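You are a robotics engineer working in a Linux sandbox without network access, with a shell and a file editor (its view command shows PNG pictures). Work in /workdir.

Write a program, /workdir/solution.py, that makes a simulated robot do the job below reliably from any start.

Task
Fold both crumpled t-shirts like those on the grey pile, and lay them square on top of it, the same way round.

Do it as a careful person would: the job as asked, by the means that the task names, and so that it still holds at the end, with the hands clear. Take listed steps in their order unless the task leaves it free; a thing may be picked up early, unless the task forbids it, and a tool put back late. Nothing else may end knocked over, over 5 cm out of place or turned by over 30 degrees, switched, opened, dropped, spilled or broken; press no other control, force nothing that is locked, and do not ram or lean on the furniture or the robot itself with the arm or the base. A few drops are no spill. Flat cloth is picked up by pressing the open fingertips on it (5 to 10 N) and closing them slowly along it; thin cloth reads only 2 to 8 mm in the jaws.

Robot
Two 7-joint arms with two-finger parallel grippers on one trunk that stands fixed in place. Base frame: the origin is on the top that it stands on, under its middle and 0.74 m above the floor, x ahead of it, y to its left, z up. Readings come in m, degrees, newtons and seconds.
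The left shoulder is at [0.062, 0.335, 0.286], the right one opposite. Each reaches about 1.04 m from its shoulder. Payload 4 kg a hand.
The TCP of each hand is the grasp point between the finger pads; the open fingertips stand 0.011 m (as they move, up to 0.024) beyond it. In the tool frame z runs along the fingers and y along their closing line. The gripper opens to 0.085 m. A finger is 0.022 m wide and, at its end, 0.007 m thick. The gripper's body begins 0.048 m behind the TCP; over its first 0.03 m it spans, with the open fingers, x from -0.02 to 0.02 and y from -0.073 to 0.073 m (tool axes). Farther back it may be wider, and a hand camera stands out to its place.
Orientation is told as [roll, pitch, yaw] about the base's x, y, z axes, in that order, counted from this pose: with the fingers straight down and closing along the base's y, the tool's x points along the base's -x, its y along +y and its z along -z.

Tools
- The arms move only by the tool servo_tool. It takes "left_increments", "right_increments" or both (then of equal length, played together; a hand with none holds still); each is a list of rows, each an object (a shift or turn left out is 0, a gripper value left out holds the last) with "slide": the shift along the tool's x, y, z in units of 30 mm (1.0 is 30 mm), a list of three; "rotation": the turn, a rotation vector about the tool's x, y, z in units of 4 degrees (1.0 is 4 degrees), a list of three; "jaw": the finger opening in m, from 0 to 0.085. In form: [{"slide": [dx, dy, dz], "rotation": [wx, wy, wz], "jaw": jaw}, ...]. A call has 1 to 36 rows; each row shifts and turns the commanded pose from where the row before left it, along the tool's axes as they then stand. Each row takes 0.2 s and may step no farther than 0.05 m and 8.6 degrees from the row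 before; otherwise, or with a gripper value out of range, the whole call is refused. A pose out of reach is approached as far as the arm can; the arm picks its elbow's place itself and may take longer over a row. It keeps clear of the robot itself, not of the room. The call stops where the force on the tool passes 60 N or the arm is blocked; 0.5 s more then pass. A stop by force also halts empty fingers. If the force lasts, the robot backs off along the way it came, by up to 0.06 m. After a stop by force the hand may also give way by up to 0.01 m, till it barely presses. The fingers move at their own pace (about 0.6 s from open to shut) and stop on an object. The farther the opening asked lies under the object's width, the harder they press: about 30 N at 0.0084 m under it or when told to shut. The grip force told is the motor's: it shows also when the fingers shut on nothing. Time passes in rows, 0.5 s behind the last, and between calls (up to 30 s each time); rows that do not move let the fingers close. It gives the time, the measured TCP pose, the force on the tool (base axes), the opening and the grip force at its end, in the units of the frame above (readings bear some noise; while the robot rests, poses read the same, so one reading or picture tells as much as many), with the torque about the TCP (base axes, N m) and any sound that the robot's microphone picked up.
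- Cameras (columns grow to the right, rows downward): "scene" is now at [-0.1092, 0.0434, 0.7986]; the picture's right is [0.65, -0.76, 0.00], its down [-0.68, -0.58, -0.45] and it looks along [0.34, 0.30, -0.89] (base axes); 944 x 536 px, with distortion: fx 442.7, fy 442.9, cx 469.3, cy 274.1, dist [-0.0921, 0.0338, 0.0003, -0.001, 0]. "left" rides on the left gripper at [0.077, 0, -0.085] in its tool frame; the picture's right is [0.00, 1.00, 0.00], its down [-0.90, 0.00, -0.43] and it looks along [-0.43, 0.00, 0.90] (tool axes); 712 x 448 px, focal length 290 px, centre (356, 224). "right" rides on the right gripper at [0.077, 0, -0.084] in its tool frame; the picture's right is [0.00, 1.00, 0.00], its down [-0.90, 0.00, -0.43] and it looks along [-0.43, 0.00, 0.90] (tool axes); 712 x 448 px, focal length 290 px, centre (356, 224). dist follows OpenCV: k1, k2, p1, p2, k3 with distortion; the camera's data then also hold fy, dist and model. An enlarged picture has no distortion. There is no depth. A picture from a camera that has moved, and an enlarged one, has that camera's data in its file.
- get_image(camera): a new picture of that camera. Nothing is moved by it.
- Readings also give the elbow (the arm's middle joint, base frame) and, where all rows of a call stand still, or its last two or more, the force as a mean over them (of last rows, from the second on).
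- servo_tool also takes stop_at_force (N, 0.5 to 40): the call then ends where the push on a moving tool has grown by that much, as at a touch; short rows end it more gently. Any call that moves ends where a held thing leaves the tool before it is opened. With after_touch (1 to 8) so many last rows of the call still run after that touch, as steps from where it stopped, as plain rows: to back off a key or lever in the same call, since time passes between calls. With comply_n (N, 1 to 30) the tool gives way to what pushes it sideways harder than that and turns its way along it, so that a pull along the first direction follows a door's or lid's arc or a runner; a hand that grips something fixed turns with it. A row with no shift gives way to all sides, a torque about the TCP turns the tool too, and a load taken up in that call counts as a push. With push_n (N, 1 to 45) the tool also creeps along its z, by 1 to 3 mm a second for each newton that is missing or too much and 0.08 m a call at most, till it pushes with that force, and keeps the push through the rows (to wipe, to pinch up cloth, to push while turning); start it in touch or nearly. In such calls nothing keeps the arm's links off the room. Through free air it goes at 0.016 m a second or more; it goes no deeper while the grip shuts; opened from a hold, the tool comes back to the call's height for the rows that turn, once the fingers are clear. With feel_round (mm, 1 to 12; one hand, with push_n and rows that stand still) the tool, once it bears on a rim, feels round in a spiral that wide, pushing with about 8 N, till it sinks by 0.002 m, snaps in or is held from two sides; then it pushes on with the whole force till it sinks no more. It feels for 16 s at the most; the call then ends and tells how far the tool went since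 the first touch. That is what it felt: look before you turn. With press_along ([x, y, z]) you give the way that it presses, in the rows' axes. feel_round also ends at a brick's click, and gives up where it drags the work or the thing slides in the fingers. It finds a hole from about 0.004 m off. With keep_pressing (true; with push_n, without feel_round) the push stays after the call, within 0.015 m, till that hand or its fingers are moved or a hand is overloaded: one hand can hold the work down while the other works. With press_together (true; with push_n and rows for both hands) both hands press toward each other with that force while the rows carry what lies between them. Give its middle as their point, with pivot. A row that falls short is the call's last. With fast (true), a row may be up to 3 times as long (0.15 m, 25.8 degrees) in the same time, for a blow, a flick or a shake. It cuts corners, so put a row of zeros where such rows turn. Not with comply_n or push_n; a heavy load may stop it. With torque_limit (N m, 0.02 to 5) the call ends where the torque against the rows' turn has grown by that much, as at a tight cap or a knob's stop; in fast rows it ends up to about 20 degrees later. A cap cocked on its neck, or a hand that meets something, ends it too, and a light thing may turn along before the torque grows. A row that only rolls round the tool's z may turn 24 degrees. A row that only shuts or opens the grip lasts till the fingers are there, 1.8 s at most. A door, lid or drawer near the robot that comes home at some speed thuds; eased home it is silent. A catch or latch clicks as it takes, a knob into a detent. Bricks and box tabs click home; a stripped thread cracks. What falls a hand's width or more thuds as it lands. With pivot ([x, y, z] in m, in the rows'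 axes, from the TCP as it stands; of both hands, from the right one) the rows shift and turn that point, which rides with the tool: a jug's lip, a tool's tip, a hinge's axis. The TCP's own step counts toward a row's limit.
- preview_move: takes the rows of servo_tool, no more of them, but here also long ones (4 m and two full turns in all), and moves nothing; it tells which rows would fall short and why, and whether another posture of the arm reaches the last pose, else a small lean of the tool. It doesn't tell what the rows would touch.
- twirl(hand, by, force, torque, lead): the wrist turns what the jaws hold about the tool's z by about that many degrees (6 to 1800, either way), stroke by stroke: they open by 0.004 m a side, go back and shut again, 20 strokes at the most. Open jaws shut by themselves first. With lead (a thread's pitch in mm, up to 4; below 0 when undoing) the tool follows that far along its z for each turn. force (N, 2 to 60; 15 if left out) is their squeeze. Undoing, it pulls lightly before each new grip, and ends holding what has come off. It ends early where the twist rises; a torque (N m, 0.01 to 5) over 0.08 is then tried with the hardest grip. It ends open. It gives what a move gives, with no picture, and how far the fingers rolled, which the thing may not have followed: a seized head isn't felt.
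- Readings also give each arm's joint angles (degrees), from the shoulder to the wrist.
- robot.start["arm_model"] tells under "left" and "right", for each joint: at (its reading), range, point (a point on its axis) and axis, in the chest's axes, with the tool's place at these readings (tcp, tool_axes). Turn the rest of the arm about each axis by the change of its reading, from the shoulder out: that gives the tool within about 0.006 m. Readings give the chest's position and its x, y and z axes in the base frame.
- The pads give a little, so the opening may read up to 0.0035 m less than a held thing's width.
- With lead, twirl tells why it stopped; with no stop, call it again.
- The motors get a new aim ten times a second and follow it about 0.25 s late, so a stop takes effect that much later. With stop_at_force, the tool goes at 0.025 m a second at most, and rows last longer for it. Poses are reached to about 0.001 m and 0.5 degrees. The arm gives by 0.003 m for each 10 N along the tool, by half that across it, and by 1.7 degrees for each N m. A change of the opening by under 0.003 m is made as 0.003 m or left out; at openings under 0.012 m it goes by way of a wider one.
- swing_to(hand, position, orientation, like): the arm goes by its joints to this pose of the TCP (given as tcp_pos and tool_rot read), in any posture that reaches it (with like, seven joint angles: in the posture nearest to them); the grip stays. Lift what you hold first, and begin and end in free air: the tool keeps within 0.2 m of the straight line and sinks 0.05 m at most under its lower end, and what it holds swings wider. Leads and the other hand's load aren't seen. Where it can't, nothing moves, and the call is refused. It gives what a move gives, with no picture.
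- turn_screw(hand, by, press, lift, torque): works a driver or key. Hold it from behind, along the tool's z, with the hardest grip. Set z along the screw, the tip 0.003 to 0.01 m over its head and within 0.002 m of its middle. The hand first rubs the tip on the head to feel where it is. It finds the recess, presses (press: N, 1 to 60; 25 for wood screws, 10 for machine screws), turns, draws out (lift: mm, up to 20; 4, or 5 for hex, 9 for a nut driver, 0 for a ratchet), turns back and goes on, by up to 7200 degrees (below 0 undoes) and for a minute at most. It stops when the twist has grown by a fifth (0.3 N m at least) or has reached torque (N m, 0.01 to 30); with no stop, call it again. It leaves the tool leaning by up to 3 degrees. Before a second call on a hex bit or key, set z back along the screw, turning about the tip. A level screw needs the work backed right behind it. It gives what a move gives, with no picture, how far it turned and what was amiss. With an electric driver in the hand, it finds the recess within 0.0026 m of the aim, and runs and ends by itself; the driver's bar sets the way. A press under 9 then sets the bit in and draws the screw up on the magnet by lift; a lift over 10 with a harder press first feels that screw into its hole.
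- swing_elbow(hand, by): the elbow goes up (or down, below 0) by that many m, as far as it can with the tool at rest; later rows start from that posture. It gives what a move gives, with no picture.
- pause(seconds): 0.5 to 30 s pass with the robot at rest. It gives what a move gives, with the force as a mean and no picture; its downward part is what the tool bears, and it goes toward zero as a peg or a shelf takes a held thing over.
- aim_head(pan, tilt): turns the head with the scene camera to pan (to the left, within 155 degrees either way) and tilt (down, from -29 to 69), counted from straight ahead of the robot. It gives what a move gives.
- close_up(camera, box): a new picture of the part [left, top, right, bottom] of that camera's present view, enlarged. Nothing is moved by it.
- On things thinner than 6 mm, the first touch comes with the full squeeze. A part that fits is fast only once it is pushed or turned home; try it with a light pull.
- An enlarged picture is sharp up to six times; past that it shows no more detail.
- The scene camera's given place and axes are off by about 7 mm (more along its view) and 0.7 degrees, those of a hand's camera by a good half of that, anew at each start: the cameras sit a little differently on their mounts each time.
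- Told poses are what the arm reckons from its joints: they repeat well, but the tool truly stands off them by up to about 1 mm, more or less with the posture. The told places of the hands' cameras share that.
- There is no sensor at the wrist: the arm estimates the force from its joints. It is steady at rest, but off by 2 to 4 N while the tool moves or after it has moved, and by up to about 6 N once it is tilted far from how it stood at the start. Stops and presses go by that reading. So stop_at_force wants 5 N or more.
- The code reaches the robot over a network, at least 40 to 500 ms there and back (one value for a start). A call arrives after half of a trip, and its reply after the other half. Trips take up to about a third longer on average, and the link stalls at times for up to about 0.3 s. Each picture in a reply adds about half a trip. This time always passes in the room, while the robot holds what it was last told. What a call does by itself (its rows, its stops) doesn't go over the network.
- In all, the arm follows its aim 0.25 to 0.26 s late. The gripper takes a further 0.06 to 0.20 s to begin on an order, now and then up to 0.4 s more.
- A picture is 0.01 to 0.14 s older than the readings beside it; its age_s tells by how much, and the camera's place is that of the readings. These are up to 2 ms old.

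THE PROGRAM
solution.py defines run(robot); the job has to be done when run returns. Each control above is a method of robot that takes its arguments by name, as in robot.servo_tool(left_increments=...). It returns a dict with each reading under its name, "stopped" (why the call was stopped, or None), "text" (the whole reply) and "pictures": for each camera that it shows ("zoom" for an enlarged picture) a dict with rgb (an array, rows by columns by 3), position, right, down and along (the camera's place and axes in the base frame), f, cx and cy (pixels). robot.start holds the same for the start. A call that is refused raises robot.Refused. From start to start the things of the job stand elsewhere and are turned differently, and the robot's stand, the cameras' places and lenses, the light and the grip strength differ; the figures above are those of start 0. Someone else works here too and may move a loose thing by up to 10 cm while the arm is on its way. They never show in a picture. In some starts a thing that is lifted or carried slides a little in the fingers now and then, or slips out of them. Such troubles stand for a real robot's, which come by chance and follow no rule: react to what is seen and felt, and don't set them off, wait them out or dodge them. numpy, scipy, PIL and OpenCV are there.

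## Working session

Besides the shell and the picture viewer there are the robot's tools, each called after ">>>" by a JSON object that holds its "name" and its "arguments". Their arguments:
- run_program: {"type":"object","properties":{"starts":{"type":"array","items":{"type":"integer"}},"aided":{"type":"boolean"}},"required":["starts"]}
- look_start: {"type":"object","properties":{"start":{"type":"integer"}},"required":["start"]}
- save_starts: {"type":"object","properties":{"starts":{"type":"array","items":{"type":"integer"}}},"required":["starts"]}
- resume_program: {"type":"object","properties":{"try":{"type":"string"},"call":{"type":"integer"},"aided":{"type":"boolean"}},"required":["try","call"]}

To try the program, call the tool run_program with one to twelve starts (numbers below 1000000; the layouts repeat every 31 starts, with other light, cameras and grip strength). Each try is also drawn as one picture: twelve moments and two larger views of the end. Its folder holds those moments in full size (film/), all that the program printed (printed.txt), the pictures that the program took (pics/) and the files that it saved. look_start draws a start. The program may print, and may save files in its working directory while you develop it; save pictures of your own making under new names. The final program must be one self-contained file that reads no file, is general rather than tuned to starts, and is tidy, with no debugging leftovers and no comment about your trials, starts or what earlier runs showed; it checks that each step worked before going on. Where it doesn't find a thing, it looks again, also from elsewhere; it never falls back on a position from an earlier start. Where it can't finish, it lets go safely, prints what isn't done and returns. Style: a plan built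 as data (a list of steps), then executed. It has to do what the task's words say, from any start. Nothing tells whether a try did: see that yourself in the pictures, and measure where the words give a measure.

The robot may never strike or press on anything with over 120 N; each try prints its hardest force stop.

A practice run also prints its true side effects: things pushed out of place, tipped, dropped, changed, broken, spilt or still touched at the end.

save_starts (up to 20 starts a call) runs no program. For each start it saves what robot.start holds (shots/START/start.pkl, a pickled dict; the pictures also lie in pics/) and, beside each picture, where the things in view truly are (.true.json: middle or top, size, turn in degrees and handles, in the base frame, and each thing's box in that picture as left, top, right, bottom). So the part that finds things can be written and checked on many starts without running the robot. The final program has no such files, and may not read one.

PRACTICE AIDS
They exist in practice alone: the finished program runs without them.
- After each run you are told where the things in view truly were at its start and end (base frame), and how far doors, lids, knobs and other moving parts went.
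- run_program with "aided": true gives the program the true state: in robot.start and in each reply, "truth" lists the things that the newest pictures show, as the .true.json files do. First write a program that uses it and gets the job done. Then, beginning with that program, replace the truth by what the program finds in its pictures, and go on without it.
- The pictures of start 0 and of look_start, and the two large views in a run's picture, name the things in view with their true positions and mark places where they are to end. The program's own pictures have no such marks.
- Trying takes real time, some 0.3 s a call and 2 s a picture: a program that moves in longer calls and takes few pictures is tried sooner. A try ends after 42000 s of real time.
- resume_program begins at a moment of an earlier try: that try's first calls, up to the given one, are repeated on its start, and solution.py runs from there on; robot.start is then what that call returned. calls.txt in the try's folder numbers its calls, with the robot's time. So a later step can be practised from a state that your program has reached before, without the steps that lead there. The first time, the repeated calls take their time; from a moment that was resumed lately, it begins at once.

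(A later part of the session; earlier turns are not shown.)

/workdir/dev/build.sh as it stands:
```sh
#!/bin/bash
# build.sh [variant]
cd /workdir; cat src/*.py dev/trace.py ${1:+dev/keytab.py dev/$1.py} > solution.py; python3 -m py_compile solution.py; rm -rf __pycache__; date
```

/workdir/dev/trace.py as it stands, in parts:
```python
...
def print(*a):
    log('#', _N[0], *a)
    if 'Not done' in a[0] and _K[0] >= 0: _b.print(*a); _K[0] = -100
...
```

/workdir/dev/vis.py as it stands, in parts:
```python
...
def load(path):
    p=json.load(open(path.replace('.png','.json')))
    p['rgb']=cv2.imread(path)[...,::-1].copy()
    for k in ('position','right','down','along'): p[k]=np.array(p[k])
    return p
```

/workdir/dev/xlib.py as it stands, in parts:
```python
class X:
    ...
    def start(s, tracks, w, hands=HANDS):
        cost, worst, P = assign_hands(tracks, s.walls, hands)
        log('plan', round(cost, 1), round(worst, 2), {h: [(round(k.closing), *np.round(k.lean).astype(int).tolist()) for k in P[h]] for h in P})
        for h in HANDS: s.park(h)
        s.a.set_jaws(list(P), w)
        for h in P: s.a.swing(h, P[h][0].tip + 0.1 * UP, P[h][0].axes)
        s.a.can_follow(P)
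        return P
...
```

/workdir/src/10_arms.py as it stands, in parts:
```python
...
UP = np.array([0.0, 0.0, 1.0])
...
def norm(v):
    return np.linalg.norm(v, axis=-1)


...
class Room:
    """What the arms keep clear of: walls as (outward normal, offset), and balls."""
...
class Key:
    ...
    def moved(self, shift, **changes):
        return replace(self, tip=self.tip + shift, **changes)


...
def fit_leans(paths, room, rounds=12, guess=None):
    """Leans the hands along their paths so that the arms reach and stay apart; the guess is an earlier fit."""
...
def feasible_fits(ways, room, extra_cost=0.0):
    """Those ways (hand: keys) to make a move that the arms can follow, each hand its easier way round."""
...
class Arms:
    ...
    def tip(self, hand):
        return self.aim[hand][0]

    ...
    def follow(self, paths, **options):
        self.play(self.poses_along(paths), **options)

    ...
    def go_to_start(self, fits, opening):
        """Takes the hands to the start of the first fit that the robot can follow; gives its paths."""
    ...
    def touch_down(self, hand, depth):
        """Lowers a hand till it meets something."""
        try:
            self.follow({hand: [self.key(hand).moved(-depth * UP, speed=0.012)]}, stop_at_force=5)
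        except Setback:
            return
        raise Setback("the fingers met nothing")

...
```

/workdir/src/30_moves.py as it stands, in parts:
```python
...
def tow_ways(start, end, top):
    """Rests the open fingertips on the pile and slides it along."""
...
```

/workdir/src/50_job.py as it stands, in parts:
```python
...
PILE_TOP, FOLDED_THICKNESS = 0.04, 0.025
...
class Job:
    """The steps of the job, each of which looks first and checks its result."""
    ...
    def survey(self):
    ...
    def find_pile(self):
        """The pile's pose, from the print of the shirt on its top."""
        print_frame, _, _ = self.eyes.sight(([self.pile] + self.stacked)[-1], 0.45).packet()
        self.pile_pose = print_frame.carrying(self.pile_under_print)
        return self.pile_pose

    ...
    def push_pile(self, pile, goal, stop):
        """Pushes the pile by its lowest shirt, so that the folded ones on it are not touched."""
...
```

View /workdir/dev/a.png

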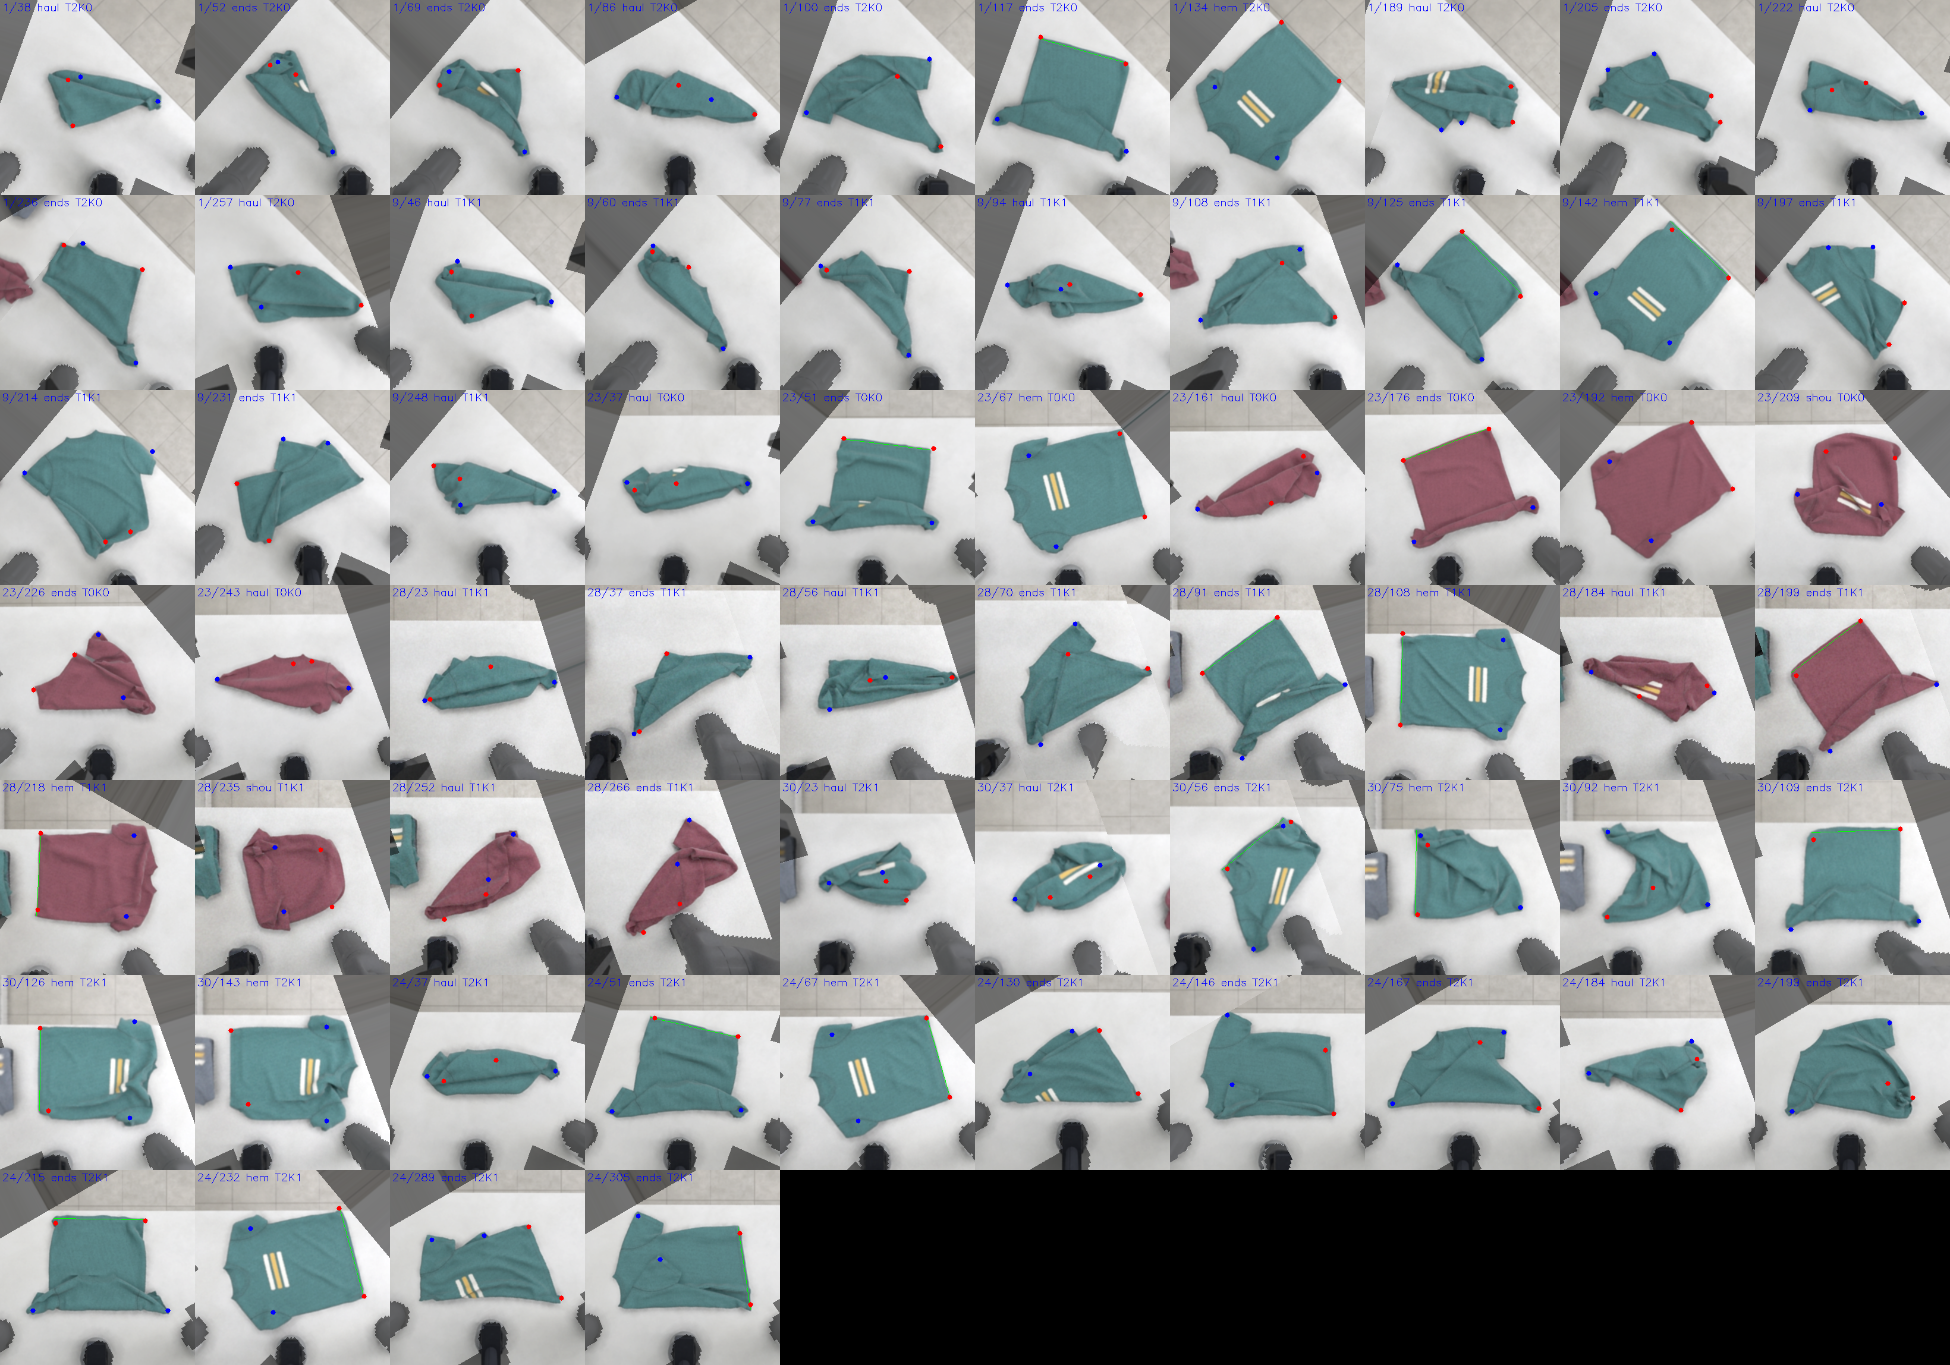

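```bash
cd /workdir && sed -n '/^# 118 /,/^# 137 /p' runs/032_start13/log.txt | cut -c1-230; grep -A8 -E '^\[19[23]\]' runs/032_start13/log.txt | cut -c1-330; cat dev/pic.py; ls runs/032_start13/pics | sed -n '30,50p' | tr '\n' ' '
```

```text
# 118 r3703 ends [('lr', 5.7, 0.3), ('lr', 5.9, 0.2)]
[119] swing_t r19/3722 t497.1  r0: [ 0.5  -0.33  0.3 ] F[ 0  0 -1] w0.0851 q[ 0 18  1 82  0 80  0]
[120] servo_t r1/3723 t498.5  l1: [0.5  0.33 0.3 ] F[-1 -2  0] w0.0349 q[ 1 18  1 82  0 80  1] r1: [ 0.5  -0.33  0.3 ] F[ 0  0 -1] w0.0349 q[ 0 18  1 82  0 80  0]
[121] swing_t r3/3727 t503.5  l0: [0.402 0.101 0.159] F[1 0 2] w0.0352 q[ 34  22   0 104   0  54 -77]
[122] swing_t r2/3729 t507.4  r0: [ 0.106 -0.179  0.159] F[ 0  3 -5] w0.0349 q[ 57   4  -6 132  -5  60 -16]
[123] preview r0/3730 tNone 
[124] get_ima r1/3731 tNone 
[125] get_ima r1/3732 tNone 
[126] servo_t r8/3740 t510.7  l4: [0.402 0.101 0.029] F[ 0 -1  1] w0.0352 q[ 34  36   1 112  -1  32 -76] r4: [ 0.105 -0.179  0.028] F[-2  1  0] w0.0349 q[ 57  32  -3 137  -9  33  -8]
[127] servo_t r78/3818 t515.5  l14: [0.401 0.101 0.023] F[0 0 0] w0.0035 q[ 34  36   1 113  -1  31 -76] r14: [ 0.105 -0.179  0.028] F[-1  1 -2] w0.0038 q[ 57  32  -3 137  -9  34  -9]
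[128] servo_t r100/3918 t523.6  l36: [0.309 0.36  0.03 ] F[ 0 -1  0] w0.0035 q[ -6  26   3 137  -8  21 -14] r36: [-0.044  0.156  0.03 ] F[ 0  2 -2] w0.0035 q[ 87  46 -15  90   3  49 -70]
[129] servo_t r22/3940 t525.0  l2: [0.309 0.359 0.007] F[0 0 1] w0.0035 q[ -7  31   2 138  -8  16 -13] r2: [-0.044  0.156  0.008] F[-1  1 -2] w0.0035 q[ 87  48 -15  91   4  45 -70]
[130] servo_t r28/3968 t527.5  l7: [0.303 0.37  0.058] F[ 1  0 -1] w0.0256 q[ -7  21   5 136  -6  28 -13] r7: [-0.049  0.166  0.058] F[-2  1 -2] w0.0262 q[ 88  44 -15  87   3  52 -70]
[131] servo_t r5/3974 t529.0  l3: [0.309 0.359 0.169] F[ 0 -1 -2] w0.0256 q[ -2   4   6 127  -2  53 -21] r3: [-0.044  0.155  0.169] F[-1  2 -1] w0.0262 q[ 89  34 -15  84   3  66 -73]
[132] swing_t r2/3975 t532.0  l0: [0.5   0.33  0.301] F[ 0  0 -1] w0.0256 q[ 0 18  1 82  0 80  0]
[133] servo_t r1/3976 t533.5  r1: [-0.044  0.155  0.168] F[-1  2 -1] w0.0851 q[ 89  34 -15  84   3  65 -73]
[134] swing_t r3/3979 t537.9  r0: [0.175 0.096 0.48 ] F[-1  2 -1] w0.0851 q[ 73  12  -4  57   2 100  -6]
[135] get_ima r1/3980 tNone 
[136] swing_t r1/3981 t540.0  r0: [0.125 0.08  0.48 ] F[ 0  1 -2] w0.0851 q[ 78   8  -6  62   4 100 -13]
[137] get_ima r1/3982 tNone 
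  sight tea [0.17  0.143] 23 [[[0.062, -0.033, 0.002], [0.357, 0.063, 0.002], [0.324, 0.369, 0.008], [-0.047, 0.164, 0.006]], [0.193, 0.154, 0.006], 0.6, 0.045]
# 137 r4042 ends [('rl', 9.4, 0.8), ('rl', 9.7, 0.9)]
[192] get_ima r1/5567 tNone 
[193] servo_t r5/5572 t784.6  l4: [0.381 0.049 0.028] F[2 1 1] w0.0355 q[ 40  37  -1 109   2  34  93] r4: [ 0.119 -0.202  0.028] F[-2  2 -1] w0.0349 q[ 53  33  -2 138  -6  34  -6]
[194] servo_t r224/5796 t794.0 stopped in row 14 (left hand): the held thing left the tool; the commanded pose is now the measured one l14: [0.381 0.049 0.024] F[ 1  0 -1] w0.0 q[ 40  37  -1 110   2  33  94] r14: [ 0.118 -0.202  0.028] F[-2  2 -3] w0.0029 q[ 53  33  -2 138  -6  34  -5]
# 194 Setback in 'spread the first shirt': stopped in row 14 (left hand): the held thing left the tool; the commanded pose is now the measured one
[195] servo_t r29/5825 t795.5  l1: [0.381 0.049 0.024] F[ 1  0 -1] w0.0259 q[ 40  37  -1 110   2  33  94] r1: [ 0.118 -0.202  0.028] F[-2  2 -3] w0.0256 q[ 53  33  -2 138  -6  34  -5]
[196] servo_t r14/5839 t797.3  l4: [0.381 0.049 0.161] F[0 1 0] w0.0259 q[ 38  24  -4 101   2  55  94] r4: [ 0.119 -0.202  0.161] F[-2  2 -3] w0.0259 q[ 52  10  -2 129  -5  66  -8]
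[197] swing_t r4/5843 t803.1  l0: [0.5  0.33 0.3 ] F[1 0 0] w0.0259 q[ 0 18  1 82  0 80  1]
[198] swing_t r2/5846 t806.7  r0: [ 0.5  -0.33  0.3 ] F[-2  2 -2] w0.0259 q[ 1 18  1 81  0 81  1]
# V T2K0
[199] servo_t r1/5847 t808.2  l1: [0.5  0.33 0.3 ] F[1 0 0] w0.0851 q[ 0 18  1 82  0 80  1]
import sys,glob,re,cv2,numpy as np
# pic.py cols width crop(l,t,r,b) run:call ... : the picture taken by that logged call
ims=[]; l,t,r,b=eval(sys.argv[3])
for a in sys.argv[4:]:
    d,n=a.split(':'); d=glob.glob('/workdir/runs/'+d.replace('/','_start'))[0]; C=[int(x) for x in re.findall(r'^\[(\d+)\] (?:get_ima|close_u)',open(d+'/log.txt').read(),re.M)]
    F=[f for f in sorted(glob.glob(d+'/pics/*.png'),key=lambda f:int(f.split('/')[-1].split('_')[0])) if '/000_' not in f]; i=max(i for i,c in enumerate(C) if c<=int(n))
    im=cv2.imread(F[i])[t:b,l:r]; im=np.uint8(255*np.clip(im/np.percentile(im,98),0,1)**.7); W=int(sys.argv[2]); im=cv2.resize(im,(W,W*(b-t)//(r-l)),interpolation=cv2.INTER_CUBIC); cv2.putText(im,a,(3,14),0,.5,(255,0,0),1); ims.append(im)
c=int(sys.argv[1])
while len(ims)%c: ims.append(ims[0]*0)
cv2.imwrite('/workdir/dev/a.png',np.vstack([np.hstack(ims[i:i+c]) for i in range(0,len(ims),c)]))
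047_left.png 053_left.json 053_left.png 066_right.json 066_right.png 073_left.json 073_left.png 074_right.json 074_right.png 086_right.json 086_right.png 093_left.json 093_left.png 094_right.json 094_right.png 106_right.json 106_right.png 113_right.json 113_right.png 114_left.json 114_left.png 
```

```bash
cd /workdir && sed -n '/^# 142 /,/^# 195 /p' runs/032_start5/log.txt | grep -vE 'swing|get_im|preview' | cut -c1-190
```

```text
# 142 r3799 tow_pile [('l', 0.6, 0.7), ('l', 1.1, 0.9)]
[144] servo_t r1/3802 t442.3  l1: [0.5  0.33 0.3 ] F[ 0 -2 -2] w0.0605 q[-1 18  0 82  0 80  0]
[147] servo_t r1/3805 t447.6  l4: [0.887 0.632 0.065] F[ 1 -2 -1] w0.0605 q[-21  74   1  26  -5  50   7]
[148] servo_t r3/3808 t451.0 stopped in row 13 (left hand): the force on the tool changed by as much as was asked; the commanded pose now lies on the row's line, as far along as the tool got
[149] servo_t r5/3812 t455.8  l20: [0.722 0.456 0.201] F[ 0 -2 -2] w0.0605 q[-4 34  9 84 -4 33 -3]
[150] servo_t r1/3813 t457.0  l1: [0.723 0.456 0.2  ] F[ 0 -1 -2] w0.0851 q[-4 34  9 85 -4 33 -3]
  sight fol [0.898 0.635] 0 {'name': 'folded grey t-shirt', 'centre': [0.923, 0.671, 0.01], 'size': [0.189, 0.229, 0.021], 'yaw': 44.0, 'tilt': 0, 'foot_top_z': [-0.002, 0.022]}
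# 152 r3816 tow_pile [('l', 0.0, 0.0)]
[154] servo_t r1/3819 t465.8  l1: [0.5  0.33 0.3 ] F[ 1 -1 -2] w0.0605 q[-1 18 -1 81  1 81  0]
[157] servo_t r1/3822 t470.5  l4: [0.844 0.583 0.066] F[ 2 -3  0] w0.0605 q[-19  62   0  53  -4  35   8]
[158] servo_t r3/3825 t474.5 stopped in row 16 (left hand): the force on the tool changed by as much as was asked; the commanded pose now lies on the row's line, as far along as the tool got
[159] servo_t r4/3829 t478.9  l18: [0.7   0.431 0.201] F[ 0 -3 -2] w0.0605 q[-1 30 10 91 -4 30 -2]
[160] servo_t r1/3830 t480.3  l1: [0.7   0.431 0.2  ] F[ 0 -3 -1] w0.0851 q[-1 30 10 91 -4 30 -2]
  sight fol [0.89 0.63] 0 {'name': 'folded grey t-shirt', 'centre': [0.927, 0.672, 0.01], 'size': [0.189, 0.229, 0.021], 'yaw': 44.0, 'tilt': 0, 'foot_top_z': [-0.002, 0.022]}
# 162 r3832 tow_pile [('l', 0.0, 0.0), ('l', 1.0, 0.9)]
[164] servo_t r1/3835 t488.3  l1: [0.5  0.33 0.3 ] F[ 0 -1 -2] w0.0605 q[-1 18 -1 82  0 80  0]
[167] servo_t r1/3837 t492.9  l4: [0.83  0.568 0.066] F[ 1 -3 -1] w0.0605 q[-18  59   0  58  -4  32   8]
[168] servo_t r3/3841 t497.3 stopped in row 17 (left hand): the force on the tool changed by as much as was asked; the commanded pose now lies on the row's line, as far along as the tool got
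[169] servo_t r4/3845 t501.5  l17: [0.692 0.424 0.201] F[ 1 -2 -2] w0.0605 q[ 0 29 10 93 -5 28 -1]
[170] servo_t r1/3846 t502.9  l1: [0.693 0.424 0.2  ] F[ 1 -2 -1] w0.0851 q[ 0 29 10 93 -5 28 -1]
  sight fol [0.871 0.611] 0 {'name': 'folded grey t-shirt', 'centre': [0.926, 0.672, 0.01], 'size': [0.189, 0.229, 0.021], 'yaw': 44.0, 'tilt': 0, 'foot_top_z': [-0.002, 0.022]}
# 172 r3849 tow_pile [('l', 0.6, 0.7), ('l', 1.1, 0.9)]
[174] servo_t r1/3852 t510.7  l1: [0.5  0.33 0.3 ] F[ 1 -2 -1] w0.0605 q[-1 18  0 82  0 80  0]
[177] servo_t r1/3855 t515.8  l4: [0.886 0.633 0.065] F[ 0 -1  0] w0.0605 q[-21  74   2  26  -5  51   7]
[178] servo_t r3/3858 t519.6 stopped in row 15 (left hand): the force on the tool changed by as much as was asked; the commanded pose now lies on the row's line, as far along as the tool got
[179] servo_t r4/3862 t524.4  l20: [0.723 0.455 0.201] F[ 0 -2  0] w0.0605 q[-2 34 10 84 -4 33 -4]
[180] servo_t r1/3863 t525.8  l1: [0.724 0.455 0.201] F[ 0 -2 -1] w0.0851 q[-2 34 11 84 -4 33 -4]
  sight fol [0.838 0.584] 3 {'name': 'folded grey t-shirt', 'centre': [0.903, 0.66, 0.01], 'size': [0.189, 0.229, 0.021], 'yaw': 46.0, 'tilt': 0, 'foot_top_z': [-0.002, 0.022]}
# 182 r3866 tow_pile [('l', 0.1, 0.0)]
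[184] servo_t r1/3868 t532.8  l1: [0.5  0.33 0.3 ] F[ 1 -1  0] w0.0605 q[-1 18 -1 81  0 81  0]
[187] servo_t r1/3871 t537.5  l4: [0.864 0.617 0.066] F[ 1 -3 -1] w0.0605 q[-21  67   0  41  -4  42   8]
[188] servo_t r3/3874 t541.9  l17: [0.863 0.617 0.025] F[ 2 -2  0] w0.0605 q[-21  70   0  42  -5  38   8]
# 188 Setback in 'have the pile within reach for the first shirt': the fingers met nothing
[189] servo_t r1/3875 t543.6  l4: [0.863 0.617 0.16 ] F[ 0 -2 -1] w0.0605 q[-20  63   1  33  -4  55   7] r4: [ 0.5  -0.33  0.3 ] F[1 0 0] w0.0851 q[ 0 18  0 82  0 80  0]
[191] servo_t r1/3878 t548.2  l1: [0.5   0.33  0.299] F[ 0 -2  0] w0.0851 q[-1 18 -1 82  0 80  0]
  sight fol [0.842 0.58 ] 0 {'name': 'folded grey t-shirt', 'centre': [0.903, 0.66, 0.01], 'size': [0.189, 0.229, 0.021], 'yaw': 46.0, 'tilt': 0, 'foot_top_z': [-0.002, 0.022]}
# 195 r3882 tow_pile [('l', 0.1, 0.0)]
```

```bash
cd /workdir && for d in runs/032_start5 runs/032_start0 runs/032_start23 runs/031_start12 runs/031_start0 runs/031_start21; do echo $d; grep -B1 'changed by as much' $d/log.txt | grep servo | sed -E 's/stopped in.*got//' | cut -c1-120; done; cat dev/v5.py; sed -n '/^# 185 /,/^# 194 /p' runs/032_start13/log.txt | tail -3 | cut -c1-100; grep -c "left the tool" runs/03[12]*/log.txt | tr '\n' ' '
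```

```text
runs/032_start5
[147] servo_t r1/3805 t447.6  l4: [0.887 0.632 0.065] F[ 1 -2 -1] w0.0605 q[-21  74   1  26  -5  50   7]
[148] servo_t r3/3808 t451.0  l17: [0.887 0.632 0.041] F[ 0 -2  0] w0.0605 q[-21  75   1  28  -5  47   7]
[157] servo_t r1/3822 t470.5  l4: [0.844 0.583 0.066] F[ 2 -3  0] w0.0605 q[-19  62   0  53  -4  35   8]
[158] servo_t r3/3825 t474.5  l17: [0.844 0.582 0.034] F[ 0 -3  0] w0.0605 q[-19  64   0  54  -4  32   8]
[167] servo_t r1/3837 t492.9  l4: [0.83  0.568 0.066] F[ 1 -3 -1] w0.0605 q[-18  59   0  58  -4  32   8]
[168] servo_t r3/3841 t497.3  l17: [0.829 0.568 0.03 ] F[ 0 -3 -1] w0.0605 q[-18  62   0  59  -4  29   8]
[177] servo_t r1/3855 t515.8  l4: [0.886 0.633 0.065] F[ 0 -1  0] w0.0605 q[-21  74   2  26  -5  51   7]
[178] servo_t r3/3858 t519.6  l17: [0.887 0.634 0.04 ] F[ 1 -2  0] w0.0605 q[-21  75   1  28  -6  47   8]
runs/032_start0
[145] servo_t r1/3696 t465.7  l4: [0.285 0.875 0.064] F[0 1 0] w0.0605 q[-67  50   1  71  -1  59   8]
[146] servo_t r3/3700 t469.2  l17: [0.285 0.875 0.036] F[2 1 1] w0.0605 q[-67  52   2  73  -2  56   8]
[157] servo_t r1/3720 t489.1  l4: [0.311 0.65  0.064] F[1 1 0] w0.0605 q[-47  51   2  78   4  80   9]
[158] servo_t r3/3722 t492.1  l17: [0.311 0.651 0.041] F[ 2 -1  1] w0.0605 q[-47  53   2  79   4  78   8]
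runs/032_start23
[129] servo_t r1/3108 t362.9  l4: [0.332 0.632 0.065] F[ 2  2 -1] w0.0605 q[-44  51   1  78   4  81   8]
[130] servo_t r2/3110 t365.8  l17: [0.333 0.632 0.043] F[0 0 1] w0.0605 q[-44  53   1  79   4  78   7]
runs/031_start12
[150] servo_t r3/1977 t406.2  l4: [0.833 0.566 0.066] F[3 2 0] w0.0605 q[-18  60   0  58  -5  33   8]
[151] servo_t r7/1983 t409.5  l17: [0.832 0.566 0.041] F[1 0 2] w0.0605 q[-18  62   0  59  -5  30   9]
[162] servo_t r2/2015 t427.9  l4: [0.74  0.433 0.065] F[1 0 0] w0.0605 q[-9 52  1 69 -3 45  8]
[163] servo_t r7/2022 t431.4  l17: [0.74  0.433 0.037] F[1 1 1] w0.0605 q[-9 54  0 69 -3 42  8]
runs/031_start0
[151] servo_t r2/1963 t412.0  l4: [0.281 0.888 0.065] F[ 1 -1 -1] w0.0605 q[-68  51   1  68  -1  61   6]
[152] servo_t r6/1969 t415.4  l17: [0.281 0.888 0.036] F[2 2 2] w0.0605 q[-68  53   1  70  -1  58   6]
[163] servo_t r2/2012 t436.1  l4: [0.28  0.656 0.064] F[0 0 2] w0.0605 q[-51  50   2  82   4  79   8]
[164] servo_t r4/2016 t439.1  l17: [0.28  0.656 0.042] F[1 2 1] w0.0605 q[-51  52   2  82   4  76   8]
runs/031_start21
X=0
def variant(robot):
    n=start_no(robot); home={0:(.279,.925),8:(.279,.875),23:(.329,.675),54:(.329,.675),85:(.329,.675),116:(.329,.675)}[n]
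    job=resumed_job(robot,(*home,180),(*home,180)); A=job.arms; job.shirts=[]
    def state(tag):
        P=job.find_pile(); G=[t for t in A.readings['truth'] if t['name'].startswith('fol')]
        P=Frame(np.array(G[0]['centre'][:2]),G[0]['yaw']+90); _b.print(tag,(P.origin*1000).astype(int),int(P.collar),'d',(P.local(np.array(G[1]['centre'][:2]))*1000).round().astype(int),G[1]['yaw']-G[0]['yaw']); return P
    P=state('start')
    def tow(P,d,deep,speed,lean):
        keys=with_hover([Key(at(s,PILE_TOP),bearing(d)+90,speed=speed,lean=lean*unit(d),firm=3) for s in (P.origin+.035*unit(d),P.origin+.035*unit(d)+d)])
        (h,(_,s,e,ab)),=A.go_to_start(feasible_fits([{'left':keys}],Room()),.06).items()
        A.follow({h:[s.moved(.025*UP,speed=.2)]}); A.touch_down(h,.04); z=A.tip(h)[2]; pr=(z-deep-PILE_TOP)*UP
        A.follow({h:[s.moved(pr)]*2}); f0=A.readings['left_contact_force']; A.follow({h:[e.moved(pr)]*2}); f1=A.readings['left_contact_force']; A.follow({h:[ab]})
        return state(f'{deep} z{z:.4f} F{np.round(f0)}{np.round(f1)}')
    def hook(P,d,lean,z=.004):
        u=unit(d); s=P.origin-u*(.115+.004+.042*np.tan(np.radians(max(lean,0))))
        keys=with_hover([Key(at(p,z),bearing(d)+90,speed=.08,lean=lean*u,firm=3) for p in (s-.025*u,s+d,s+d-.025*u)])
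        paths=A.go_to_start(feasible_fits([{'left':keys}],Room()),.085); A.follow({h:k[1:] for h,k in paths.items()})
        return state(f'hook {d} {lean}')
    for i,deep in enumerate([.0015,.0015,-.001,-.001,.004,.004,.008,.008,.012,.012]):
        P=tow(P,np.array([.279,(.84,.93)[i%2]])-P.origin,deep,.1,15*(-1)**i)
[193] servo_t r5/5572 t784.6  l4: [0.381 0.049 0.028] F[2 1 1] w0.0355 q[ 40  37  -1 109   2  34  93
[194] servo_t r224/5796 t794.0 stopped in row 14 (left hand): the held thing left the tool; the comm
# 194 Setback in 'spread the first shirt': stopped in row 14 (left hand): the held thing left the to
runs/031_start0/log.txt:0 runs/031_start1/log.txt:0 runs/031_start12/log.txt:0 runs/031_start19/log.txt:0 runs/031_start21/log.txt:0 runs/031_start23/log.txt:0 runs/032_start0/log.txt:0 runs/032_start1/log.txt:0 runs/032_start13/log.txt:2 runs/032_start19/log.txt:0 runs/032_start23/log.txt:0 runs/032_start24/log.txt:0 runs/032_start28/log.txt:0 runs/032_start30/log.txt:0 runs/032_start5/log.txt:0 runs/032_start6/log.txt:0 runs/032_start7/log.txt:0 runs/032_start9/log.txt:0 
```

```bash
cd /workdir && cat runs/030_start8/printed.txt | head -40; cat runs/029_start8/printed.txt | head -30; ls runs | grep -E '^02[5-9]'
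```

```text
start [278 875] 181 d [-1 -8] -2.0
0.0015 z0.0366 F[2. 1. 3.][0. 2. 3.] [279 844] 182 d [ 0 -8] -2.0
0.0015 z0.0376 F[-1.  0.  2.][-1. -2.  2.] [279 925] 184 d [ 2 -6] -3.0
-0.001 z0.0369 F[-1. -1.  1.][-1.  0. -0.] [273 860] 190 d [ 1 -3] -3.0
-0.001 z0.0373 F[0. 1. 0.][-1. -1.  0.] [275 876] 190 d [ 1 -3] -3.0
0.004 z0.0369 F[-2. -1.  3.][-1.  2.  4.] [277 842] 191 d [ 2 -2] -3.0
0.004 z0.0383 F[-1. -0.  2.][-1. -2.  3.] [277 924] 189 d [ 2 -3] -3.0
0.008 z0.0370 F[-1. -2.  7.][-1.  3.  6.] [278 841] 189 d [ 1 -4] -3.0
0.008 z0.0374 F[-2.  1.  8.][-0. -4.  9.] [280 929] 189 d [ 2 -3] -3.0
0.012 z0.0374 F[-1. -2. 10.][-1.  4. 11.] [278 839] 188 d [ 1 -4] -2.0
0.012 z0.0364 F[-2. -4. 15.][-2. -4. 13.] [279 929] 188 d [ 1 -4] -2.0
start top [272. 871.] 182 [([278, 875, 31], 181.0), ([279, 883, 10], 179.0)] d [ -7. -12.]
tow [-0.15  0.  ] 0.0015 0.1 30 z0.0410 F[1. 0. 2.][1. 1. 2.] top [139. 868.] 178 [([144, 871, 31], 178.0), ([146, 882, 10], 175.0)] d [ -7. -14.]
tow [ 0.15 -0.  ] 0.005 0.1 30 z0.0415 F[0. 1. 5.][-2.  0.  5.] top [277. 857.] 186 [([284, 865, 31], 185.0), ([283, 870, 10], 182.0)] d [ -6. -13.]
tow [-0.15  0.  ] 0.009 0.1 30 z0.0411 F[-2.  0.  8.][4. 0. 6.] top [133. 861.] 185 [([137, 864, 31], 185.0), ([136, 869, 10], 182.0)] d [-3. -8.]
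tow [ 0.15 -0.  ] 0.005 0.04 30 z0.0401 F[-1. -1.  7.][-4.  1.  6.] top [273. 852.] 191 [([280, 860, 31], 190.0), ([279, 862, 10], 187.0)] d [ -6. -10.]
025_start23
026_start23
027_start23
028_start23
029_start0
029_start23
029_start54
029_start8
```

```bash
cd /workdir && cat > dev/v7.py <<'E'
def variant(robot):
    job=Job(robot); A=job.arms; job.survey(); along=job.eyes.table.normals[1]; i=int(abs(robot.start['left_tcp_pos'][0])*1e4)%3
    def state(tag):
        job.find_pile(); G=sorted([t for t in A.readings['truth'] if t['name'].startswith('fol')],key=lambda t:-t['centre'][2])
        c=[np.array(g['centre'][:2]) for g in G]; _b.print(tag,[int((x-job.home.origin)@along*1000) for x in c],[int(g['yaw']) for g in G]); return c[0]
    P=state(str(job.home.origin.round(2)))
    def tow(P,d,deep,speed):
        (h,(_,s,e,ab)),=A.go_to_start(feasible_fits(tow_ways(P-.05*along,P-(.05+d)*along,PILE_TOP),Room()),.06).items()
        A.follow({h:[s.moved(.025*UP,speed=.2)]}); f=np.array(A.readings[h+'_contact_force']); A.touch_down(h,.04); z=A.tip(h)[2]; pr=(z-deep-PILE_TOP)*UP
        F=lambda:'%.0f,%.0f'%((A.readings[h+'_contact_force']-f)[:2]@along,(A.readings[h+'_contact_force']-f)[2])
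        A.follow({h:[s.moved(pr)]*2}); f0=F(); A.follow({h:[e.moved(pr,speed=speed)]*2}); f1=F(); A.follow({h:[ab]})
        return state(f'{deep} l{norm(s.lean):.0f} z{z*1000:.0f} {f0} {f1}')
    for deep in np.roll([.004,.01,.02],i): P=tow(P,.04,deep,.04)
E
dev/build.sh v7
```

```text
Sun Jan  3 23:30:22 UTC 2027
```

>>> {"name": "run_program", "arguments": {"starts": [5,36,67,43,26], "aided": true}}

```text
start 5: the program ran to its end; ended at 116 s after 57 calls; force stops 0; side effects: tee pile was pushed out of place; picture: runs/033_start5/film.png
truly, at the start (base frame, m): red t-shirt middle [0.274, 0.08, 0.026], its own corners (two of the hem, then the upper outer ends) [[0.268, 0.098, 0.001], [0.243, 0.036, 0.001], [0.227, -0.003, 0.005], [0.293, 0.177, 0.001]], the middle of its top edge [0.182, 0.01, 0.001], 24% lying open; teal t-shirt middle [0.699, 0.429, 0.026], its own corners (two of the hem, then the upper outer ends) [[0.696, 0.41, 0.001], [0.747, 0.453, 0.001], [0.779, 0.48, 0.005], [0.638, 0.351, 0.001]], the middle of its top edge [0.813, 0.448, 0.001], 24% lying open
truly, at the end (base frame, m): red t-shirt middle [0.274, 0.08, 0.026], its own corners (two of the hem, then the upper outer ends) [[0.268, 0.098, 0.001], [0.243, 0.036, 0.001], [0.227, -0.003, 0.005], [0.293, 0.177, 0.001]], the middle of its top edge [0.182, 0.01, 0.001], 24% lying open; teal t-shirt middle [0.699, 0.429, 0.026], its own corners (two of the hem, then the upper outer ends) [[0.696, 0.41, 0.001], [0.747, 0.453, 0.001], [0.779, 0.48, 0.006], [0.638, 0.351, 0.001]], the middle of its top edge [0.811, 0.448, 0.002], 24% lying open; folded grey t-shirt middle [0.837, 0.585, 0.031], turned 47.0 degrees; folded grey t-shirt middle [0.843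, 0.591, 0.01], turned 44.0 degrees
[0.92 0.67] [1, 9] [46, 44]
0.02 l42 z45 -3,10 5,10 [-37, -29] [46, 44]
0.004 l36 z43 1,4 3,4 [-78, -70] [47, 44]
0.01 l30 z41 -3,8 2,7 [-117, -109] [47, 44]

start 36: the program ran to its end; ended at 119 s after 49 calls; force stops 0; side effects: tee pile is still touched; picture: runs/033_start36/film.png
truly, at the start (base frame, m): red t-shirt middle [0.274, 0.08, 0.026], its own corners (two of the hem, then the upper outer ends) [[0.268, 0.098, 0.001], [0.243, 0.036, 0.001], [0.227, -0.003, 0.005], [0.293, 0.177, 0.001]], the middle of its top edge [0.182, 0.01, 0.001], 24% lying open; teal t-shirt middle [0.7, 0.428, 0.026], its own corners (two of the hem, then the upper outer ends) [[0.696, 0.41, 0.001], [0.747, 0.453, 0.001], [0.779, 0.48, 0.005], [0.638, 0.351, 0.001]], the middle of its top edge [0.813, 0.447, 0.001], 24% lying open
truly, at the end (base frame, m): red t-shirt middle [0.274, 0.08, 0.026], its own corners (two of the hem, then the upper outer ends) [[0.268, 0.098, 0.001], [0.243, 0.036, 0.001], [0.227, -0.003, 0.005], [0.293, 0.177, 0.001]], the middle of its top edge [0.182, 0.01, 0.001], 24% lying open; teal t-shirt middle [0.7, 0.428, 0.026], its own corners (two of the hem, then the upper outer ends) [[0.696, 0.41, 0.001], [0.747, 0.453, 0.001], [0.779, 0.48, 0.005], [0.638, 0.351, 0.001]], the middle of its top edge [0.813, 0.447, 0.001], 24% lying open; folded grey t-shirt middle [0.886, 0.635, 0.029], turned 46.0 degrees; folded grey t-shirt middle [0.892, 0.64, 0.01], turned 44.0 degrees
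[0.92 0.67] [5, 14] [46, 44]
0.01 l42 z43 -1,6 2,5 [-31, -23] [47, 44]
crash

start 67: the program ran to its end; ended at 112 s after 54 calls; force stops 0; side effects: tee pile was pushed out of place; picture: runs/033_start67/film.png
truly, at the start (base frame, m): red t-shirt middle [0.274, 0.08, 0.026], its own corners (two of the hem, then the upper outer ends) [[0.268, 0.098, 0.001], [0.243, 0.036, 0.001], [0.227, -0.003, 0.005], [0.293, 0.177, 0.001]], the middle of its top edge [0.182, 0.01, 0.001], 24% lying open; teal t-shirt middle [0.7, 0.428, 0.026], its own corners (two of the hem, then the upper outer ends) [[0.696, 0.41, 0.001], [0.747, 0.453, 0.001], [0.779, 0.48, 0.005], [0.638, 0.351, 0.001]], the middle of its top edge [0.813, 0.447, 0.001], 24% lying open
truly, at the end (base frame, m): red t-shirt middle [0.274, 0.08, 0.026], its own corners (two of the hem, then the upper outer ends) [[0.268, 0.098, 0.001], [0.243, 0.036, 0.001], [0.227, -0.003, 0.005], [0.293, 0.177, 0.001]], the middle of its top edge [0.182, 0.01, 0.001], 24% lying open; teal t-shirt middle [0.699, 0.428, 0.026], its own corners (two of the hem, then the upper outer ends) [[0.696, 0.41, 0.001], [0.747, 0.453, 0.001], [0.779, 0.48, 0.006], [0.638, 0.351, 0.001]], the middle of its top edge [0.811, 0.448, 0.002], 24% lying open; folded grey t-shirt middle [0.837, 0.587, 0.031], turned 46.0 degrees; folded grey t-shirt middle [0.843, 0.593, 0.01], turned 43.0 degrees
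[0.92 0.67] [1, 10] [46, 44]
0.004 l42 z43 -1,1 2,1 [-37, -29] [46, 43]
0.01 l36 z42 -1,7 4,4 [-78, -68] [46, 43]
crash

start 43: the program ran to its end; ended at 78 s after 42 calls; force stops 0; side effects: tee pile was pushed out of place; picture: runs/033_start43/film.png
truly, at the start (base frame, m): red t-shirt middle [0.224, -0.011, 0.026], its own corners (two of the hem, then the upper outer ends) [[0.222, 0.008, 0.001], [0.185, -0.047, 0.001], [0.161, -0.082, 0.005], [0.262, 0.081, 0.001]], the middle of its top edge [0.12, -0.06, 0.001], 24% lying open; teal t-shirt middle [0.615, 0.413, 0.026], its own corners (two of the hem, then the upper outer ends) [[0.615, 0.394, 0.001], [0.658, 0.446, 0.001], [0.685, 0.478, 0.005], [0.568, 0.327, 0.001]], the middle of its top edge [0.724, 0.452, 0.001], 24% lying open
truly, at the end (base frame, m): red t-shirt middle [0.224, -0.011, 0.026], its own corners (two of the hem, then the upper outer ends) [[0.222, 0.008, 0.001], [0.185, -0.047, 0.001], [0.161, -0.082, 0.005], [0.262, 0.081, 0.001]], the middle of its top edge [0.12, -0.06, 0.001], 24% lying open; teal t-shirt middle [0.615, 0.413, 0.026], its own corners (two of the hem, then the upper outer ends) [[0.615, 0.394, 0.001], [0.658, 0.446, 0.001], [0.684, 0.478, 0.006], [0.568, 0.327, 0.001]], the middle of its top edge [0.723, 0.452, 0.002], 24% lying open; folded grey t-shirt middle [0.795, 0.542, 0.031], turned 46.0 degrees; folded grey t-shirt middle [0.802, 0.548, 0.01], turned 43.0 degrees
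[0.86 0.6 ] [-4, 4] [46, 44]
0.01 l30 z42 -1,8 4,5 [-42, -34] [46, 43]
crash

start 26: the program ran to its end; ended at 80 s after 40 calls; force stops 0; side effects: tee pile was pushed out of place; picture: runs/033_start26/film.png
truly, at the start (base frame, m): red t-shirt middle [0.172, -0.012, 0.026], its own corners (two of the hem, then the upper outer ends) [[0.158, 0.001, 0.001], [0.168, -0.066, 0.001], [0.175, -0.107, 0.005], [0.137, 0.081, 0.001]], the middle of its top edge [0.13, -0.119, 0.001], 24% lying open; teal t-shirt middle [0.638, 0.375, 0.026], its own corners (two of the hem, then the upper outer ends) [[0.637, 0.356, 0.001], [0.682, 0.406, 0.001], [0.709, 0.438, 0.005], [0.589, 0.289, 0.001]], the middle of its top edge [0.748, 0.411, 0.001], 24% lying open
truly, at the end (base frame, m): red t-shirt middle [0.172, -0.012, 0.026], its own corners (two of the hem, then the upper outer ends) [[0.158, 0.001, 0.001], [0.168, -0.066, 0.001], [0.175, -0.107, 0.005], [0.137, 0.081, 0.001]], the middle of its top edge [0.13, -0.119, 0.001], 24% lying open; teal t-shirt middle [0.638, 0.375, 0.026], its own corners (two of the hem, then the upper outer ends) [[0.637, 0.356, 0.001], [0.682, 0.406, 0.001], [0.709, 0.438, 0.005], [0.589, 0.289, 0.001]], the middle of its top edge [0.748, 0.411, 0.001], 24% lying open; folded grey t-shirt middle [0.793, 0.543, 0.031], turned 47.0 degrees; folded grey t-shirt middle [0.799, 0.548, 0.01], turned 44.0 degrees
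[0.86 0.6 ] [-2, 5] [46, 44]
0.01 l30 z41 -2,8 4,6 [-40, -33] [47, 44]
crash
```

```bash
cd /workdir && for n in 36 67 43 26; do tail -n 30 runs/033_start$n/log.txt | grep -E '^\[|Setback|Error' | tail -n 3 | cut -c1-200; done; sed -n '147,150p' runs/032_start5/calls.txt | cut -c1-300; python3 - <<'E'
import pickle,glob
for f in sorted(glob.glob('/workdir/runs/032_start5/s*.pkl'))[-22:-14]+sorted(glob.glob('/workdir/runs/032_start5/s01[45]*.pkl')):
    T=pickle.load(open(f,'rb'))['truth']; print(f[-8:],[(T[k]['centre'],T[k]['yaw'],T[k]['tilt']) for k in('top','fol')])
E
```

```text
[49] servo_t r3/88 t119.0 stopped in row 3 (left hand): the held thing left the tool; the commanded pose is now the measured one l6: [0.851 0.598 0.04 ] F[-1 -2  1] w0.0598 q[-18  62   1  62  -2  17  
    raise Setback(reply["stopped"] or "a pose was out of reach")
<run_path>.Setback: stopped in row 3 (left hand): the held thing left the tool; the commanded pose is now the measured one
[54] servo_t r4/93 t111.5 stopped in row 3 (left hand): the held thing left the tool; the commanded pose is now the measured one l5: [0.802 0.55  0.112] F[ 0 -1 -2] w0.0603 q[-16  51   2  67  -2  32  
    raise Setback(reply["stopped"] or "a pose was out of reach")
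<run_path>.Setback: stopped in row 3 (left hand): the held thing left the tool; the commanded pose is now the measured one
[42] servo_t r4/65 t78.4 stopped in row 3 (left hand): the held thing left the tool; the commanded pose is now the measured one l5: [0.761 0.507 0.111] F[ 1  1 -1] w0.0605 q[-13  46   2  80  -1  25   
    raise Setback(reply["stopped"] or "a pose was out of reach")
<run_path>.Setback: stopped in row 3 (left hand): the held thing left the tool; the commanded pose is now the measured one
[40] servo_t r3/64 t80.4 stopped in row 3 (left hand): the held thing left the tool; the commanded pose is now the measured one l5: [0.761 0.507 0.114] F[-4 -2  1] w0.0605 q[-13  45   2  80  -2  25   
    raise Setback(reply["stopped"] or "a pose was out of reach")
<run_path>.Setback: stopped in row 3 (left hand): the held thing left the tool; the commanded pose is now the measured one
147 447.6 s servo_tool
148 451.0 s servo_tool
149 455.8 s servo_tool
150 457.0 s servo_tool
0070.pkl [([0.922, 0.669, 0.031], 46.0, 0), ([0.928, 0.674, 0.01], 44.0, 0)]
0087.pkl [([0.922, 0.669, 0.031], 46.0, 0), ([0.928, 0.674, 0.01], 44.0, 0)]
0104.pkl [([0.922, 0.669, 0.031], 46.0, 0), ([0.928, 0.674, 0.01], 44.0, 0)]
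0106.pkl [([0.922, 0.669, 0.031], 46.0, 0), ([0.928, 0.674, 0.01], 44.0, 0)]
0122.pkl [([0.922, 0.669, 0.031], 46.0, 0), ([0.928, 0.674, 0.01], 44.0, 0)]
0138.pkl [([0.922, 0.669, 0.031], 46.0, 0), ([0.928, 0.674, 0.01], 44.0, 0)]
0142.pkl [([0.922, 0.669, 0.031], 46.0, 0), ([0.928, 0.674, 0.01], 44.0, 0)]
0152.pkl [([0.88, 0.62, 0.031], 42.0, 0), ([0.923, 0.671, 0.01], 44.0, 0)]
0142.pkl [([0.922, 0.669, 0.031], 46.0, 0), ([0.928, 0.674, 0.01], 44.0, 0)]
0152.pkl [([0.88, 0.62, 0.031], 42.0, 0), ([0.923, 0.671, 0.01], 44.0, 0)]
```

```bash
cd /workdir && cat > dev/v7.py <<'E'
def variant(robot):
    job=Job(robot); A=job.arms; job.survey(); along=job.eyes.table.normals[1]; job.shirts=[]
    def state(tag):
        job.find_pile(); G=sorted([t for t in A.readings['truth'] if t['name'].startswith('fol')],key=lambda t:-t['centre'][2])
        c=[np.array(g['centre'][:2]) for g in G]
        if tag: _b.print(tag,[int((x-job.home.origin)@along*1000) for x in c],[int(g['yaw']) for g in G])
        return c[0]
    P=state(str(job.home.origin.round(2)))
    def tow(P,d,deep,speed,lean,dwell):
        w=[x for x in tow_ways(P-.05*along,P-(.05+d)*along,PILE_TOP) if 'left' in x][lean:lean+1]
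        (h,(_,s,e,ab)),=A.go_to_start([fit_leans(w[0],Room())] if 0 else feasible_fits(w,Room()),.06).items()
        A.follow({h:[s.moved(.025*UP,speed=.2)]}); f=np.array(A.readings[h+'_contact_force']); A.touch_down(h,.04); z=A.tip(h)[2]; pr=(z-deep-PILE_TOP)*UP
        F=lambda:'%.0f,%.0f'%((A.readings[h+'_contact_force']-f)[:2]@along,(A.readings[h+'_contact_force']-f)[2]); f1=''
        try: A.follow({h:[s.moved(pr)]*dwell+[e.moved(pr,speed=speed)]*2}); f1=F(); A.follow({h:[ab]})
        except Setback as x: f1+=' '+str(x)[:18]; A.follow({h:[ab]})
        return state(f'{deep} v{speed} d{dwell} l{norm(s.lean):.0f} z{z*1000:.0f} {f1}')
    for a in [(.01,.1,2,1),(.01,.1,1,1),(.01,.04,2,1),(.004,.1,2,1),(.01,.1,2,3),(.015,.1,2,1)]:
        P=tow(P,.09,*a); job.push_pile(job.pile_pose,job.home,job.home.origin-.005*along); P=state(' back')
E
dev/build.sh v7
```

```text
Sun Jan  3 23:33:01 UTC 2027
```

>>> {"name": "run_program", "arguments": {"starts": [5], "aided": true}}

```text
start 5: the program ran to its end; ended at 312 s after 147 calls; force stops 0; side effects: tee pile was pushed out of place; picture: runs/034_start5/film.png
truly, at the start (base frame, m): red t-shirt middle [0.274, 0.08, 0.026], its own corners (two of the hem, then the upper outer ends) [[0.268, 0.098, 0.001], [0.243, 0.036, 0.001], [0.227, -0.003, 0.005], [0.293, 0.177, 0.001]], the middle of its top edge [0.182, 0.01, 0.001], 24% lying open; teal t-shirt middle [0.699, 0.429, 0.026], its own corners (two of the hem, then the upper outer ends) [[0.696, 0.41, 0.001], [0.747, 0.453, 0.001], [0.779, 0.48, 0.005], [0.638, 0.351, 0.001]], the middle of its top edge [0.813, 0.448, 0.001], 24% lying open
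truly, at the end (base frame, m): red t-shirt middle [0.274, 0.08, 0.026], its own corners (two of the hem, then the upper outer ends) [[0.268, 0.098, 0.001], [0.243, 0.036, 0.001], [0.227, -0.003, 0.005], [0.293, 0.177, 0.001]], the middle of its top edge [0.182, 0.01, 0.001], 24% lying open; teal t-shirt middle [0.859, 0.521, 0.019], its own corners (two of the hem, then the upper outer ends) [[0.868, 0.494, 0.002], [0.902, 0.585, 0.002], [0.906, 0.597, 0.011], [0.808, 0.423, 0.001]], the middle of its top edge [0.975, 0.573, 0.006], 26% lying open; folded grey t-shirt middle [0.914, 0.701, 0.031], turned 77.0 degrees; folded grey t-shirt middle [0.92, 0.703, 0.01], turned 75.0 degrees
[0.92 0.67] [1, 9] [46, 44]
0.01 v0.1 d1 l30 z42 2,4 [-82, -76] [50, 47]
 back [-11, -12] [53, 53]
0.01 v0.1 d1 l36 z42 4,6 [-97, -97] [54, 54]
 back [13, 11] [57, 57]
0.01 v0.04 d1 l30 z41 5,4 [-74, -76] [57, 57]
 back [20, 17] [59, 59]
0.004 v0.1 d1 l30 z42 2,4 [-58, -47] [62, 62]
 back [21, 25] [66, 64]
0.01 v0.1 d3 l30 z41 2,6 [-66, -62] [67, 65]
 back [22, 29] [73, 71]
0.015 v0.1 d1 l30 z41 4,8 [-65, -58] [73, 72]
 back [18, 24] [77, 75]
```

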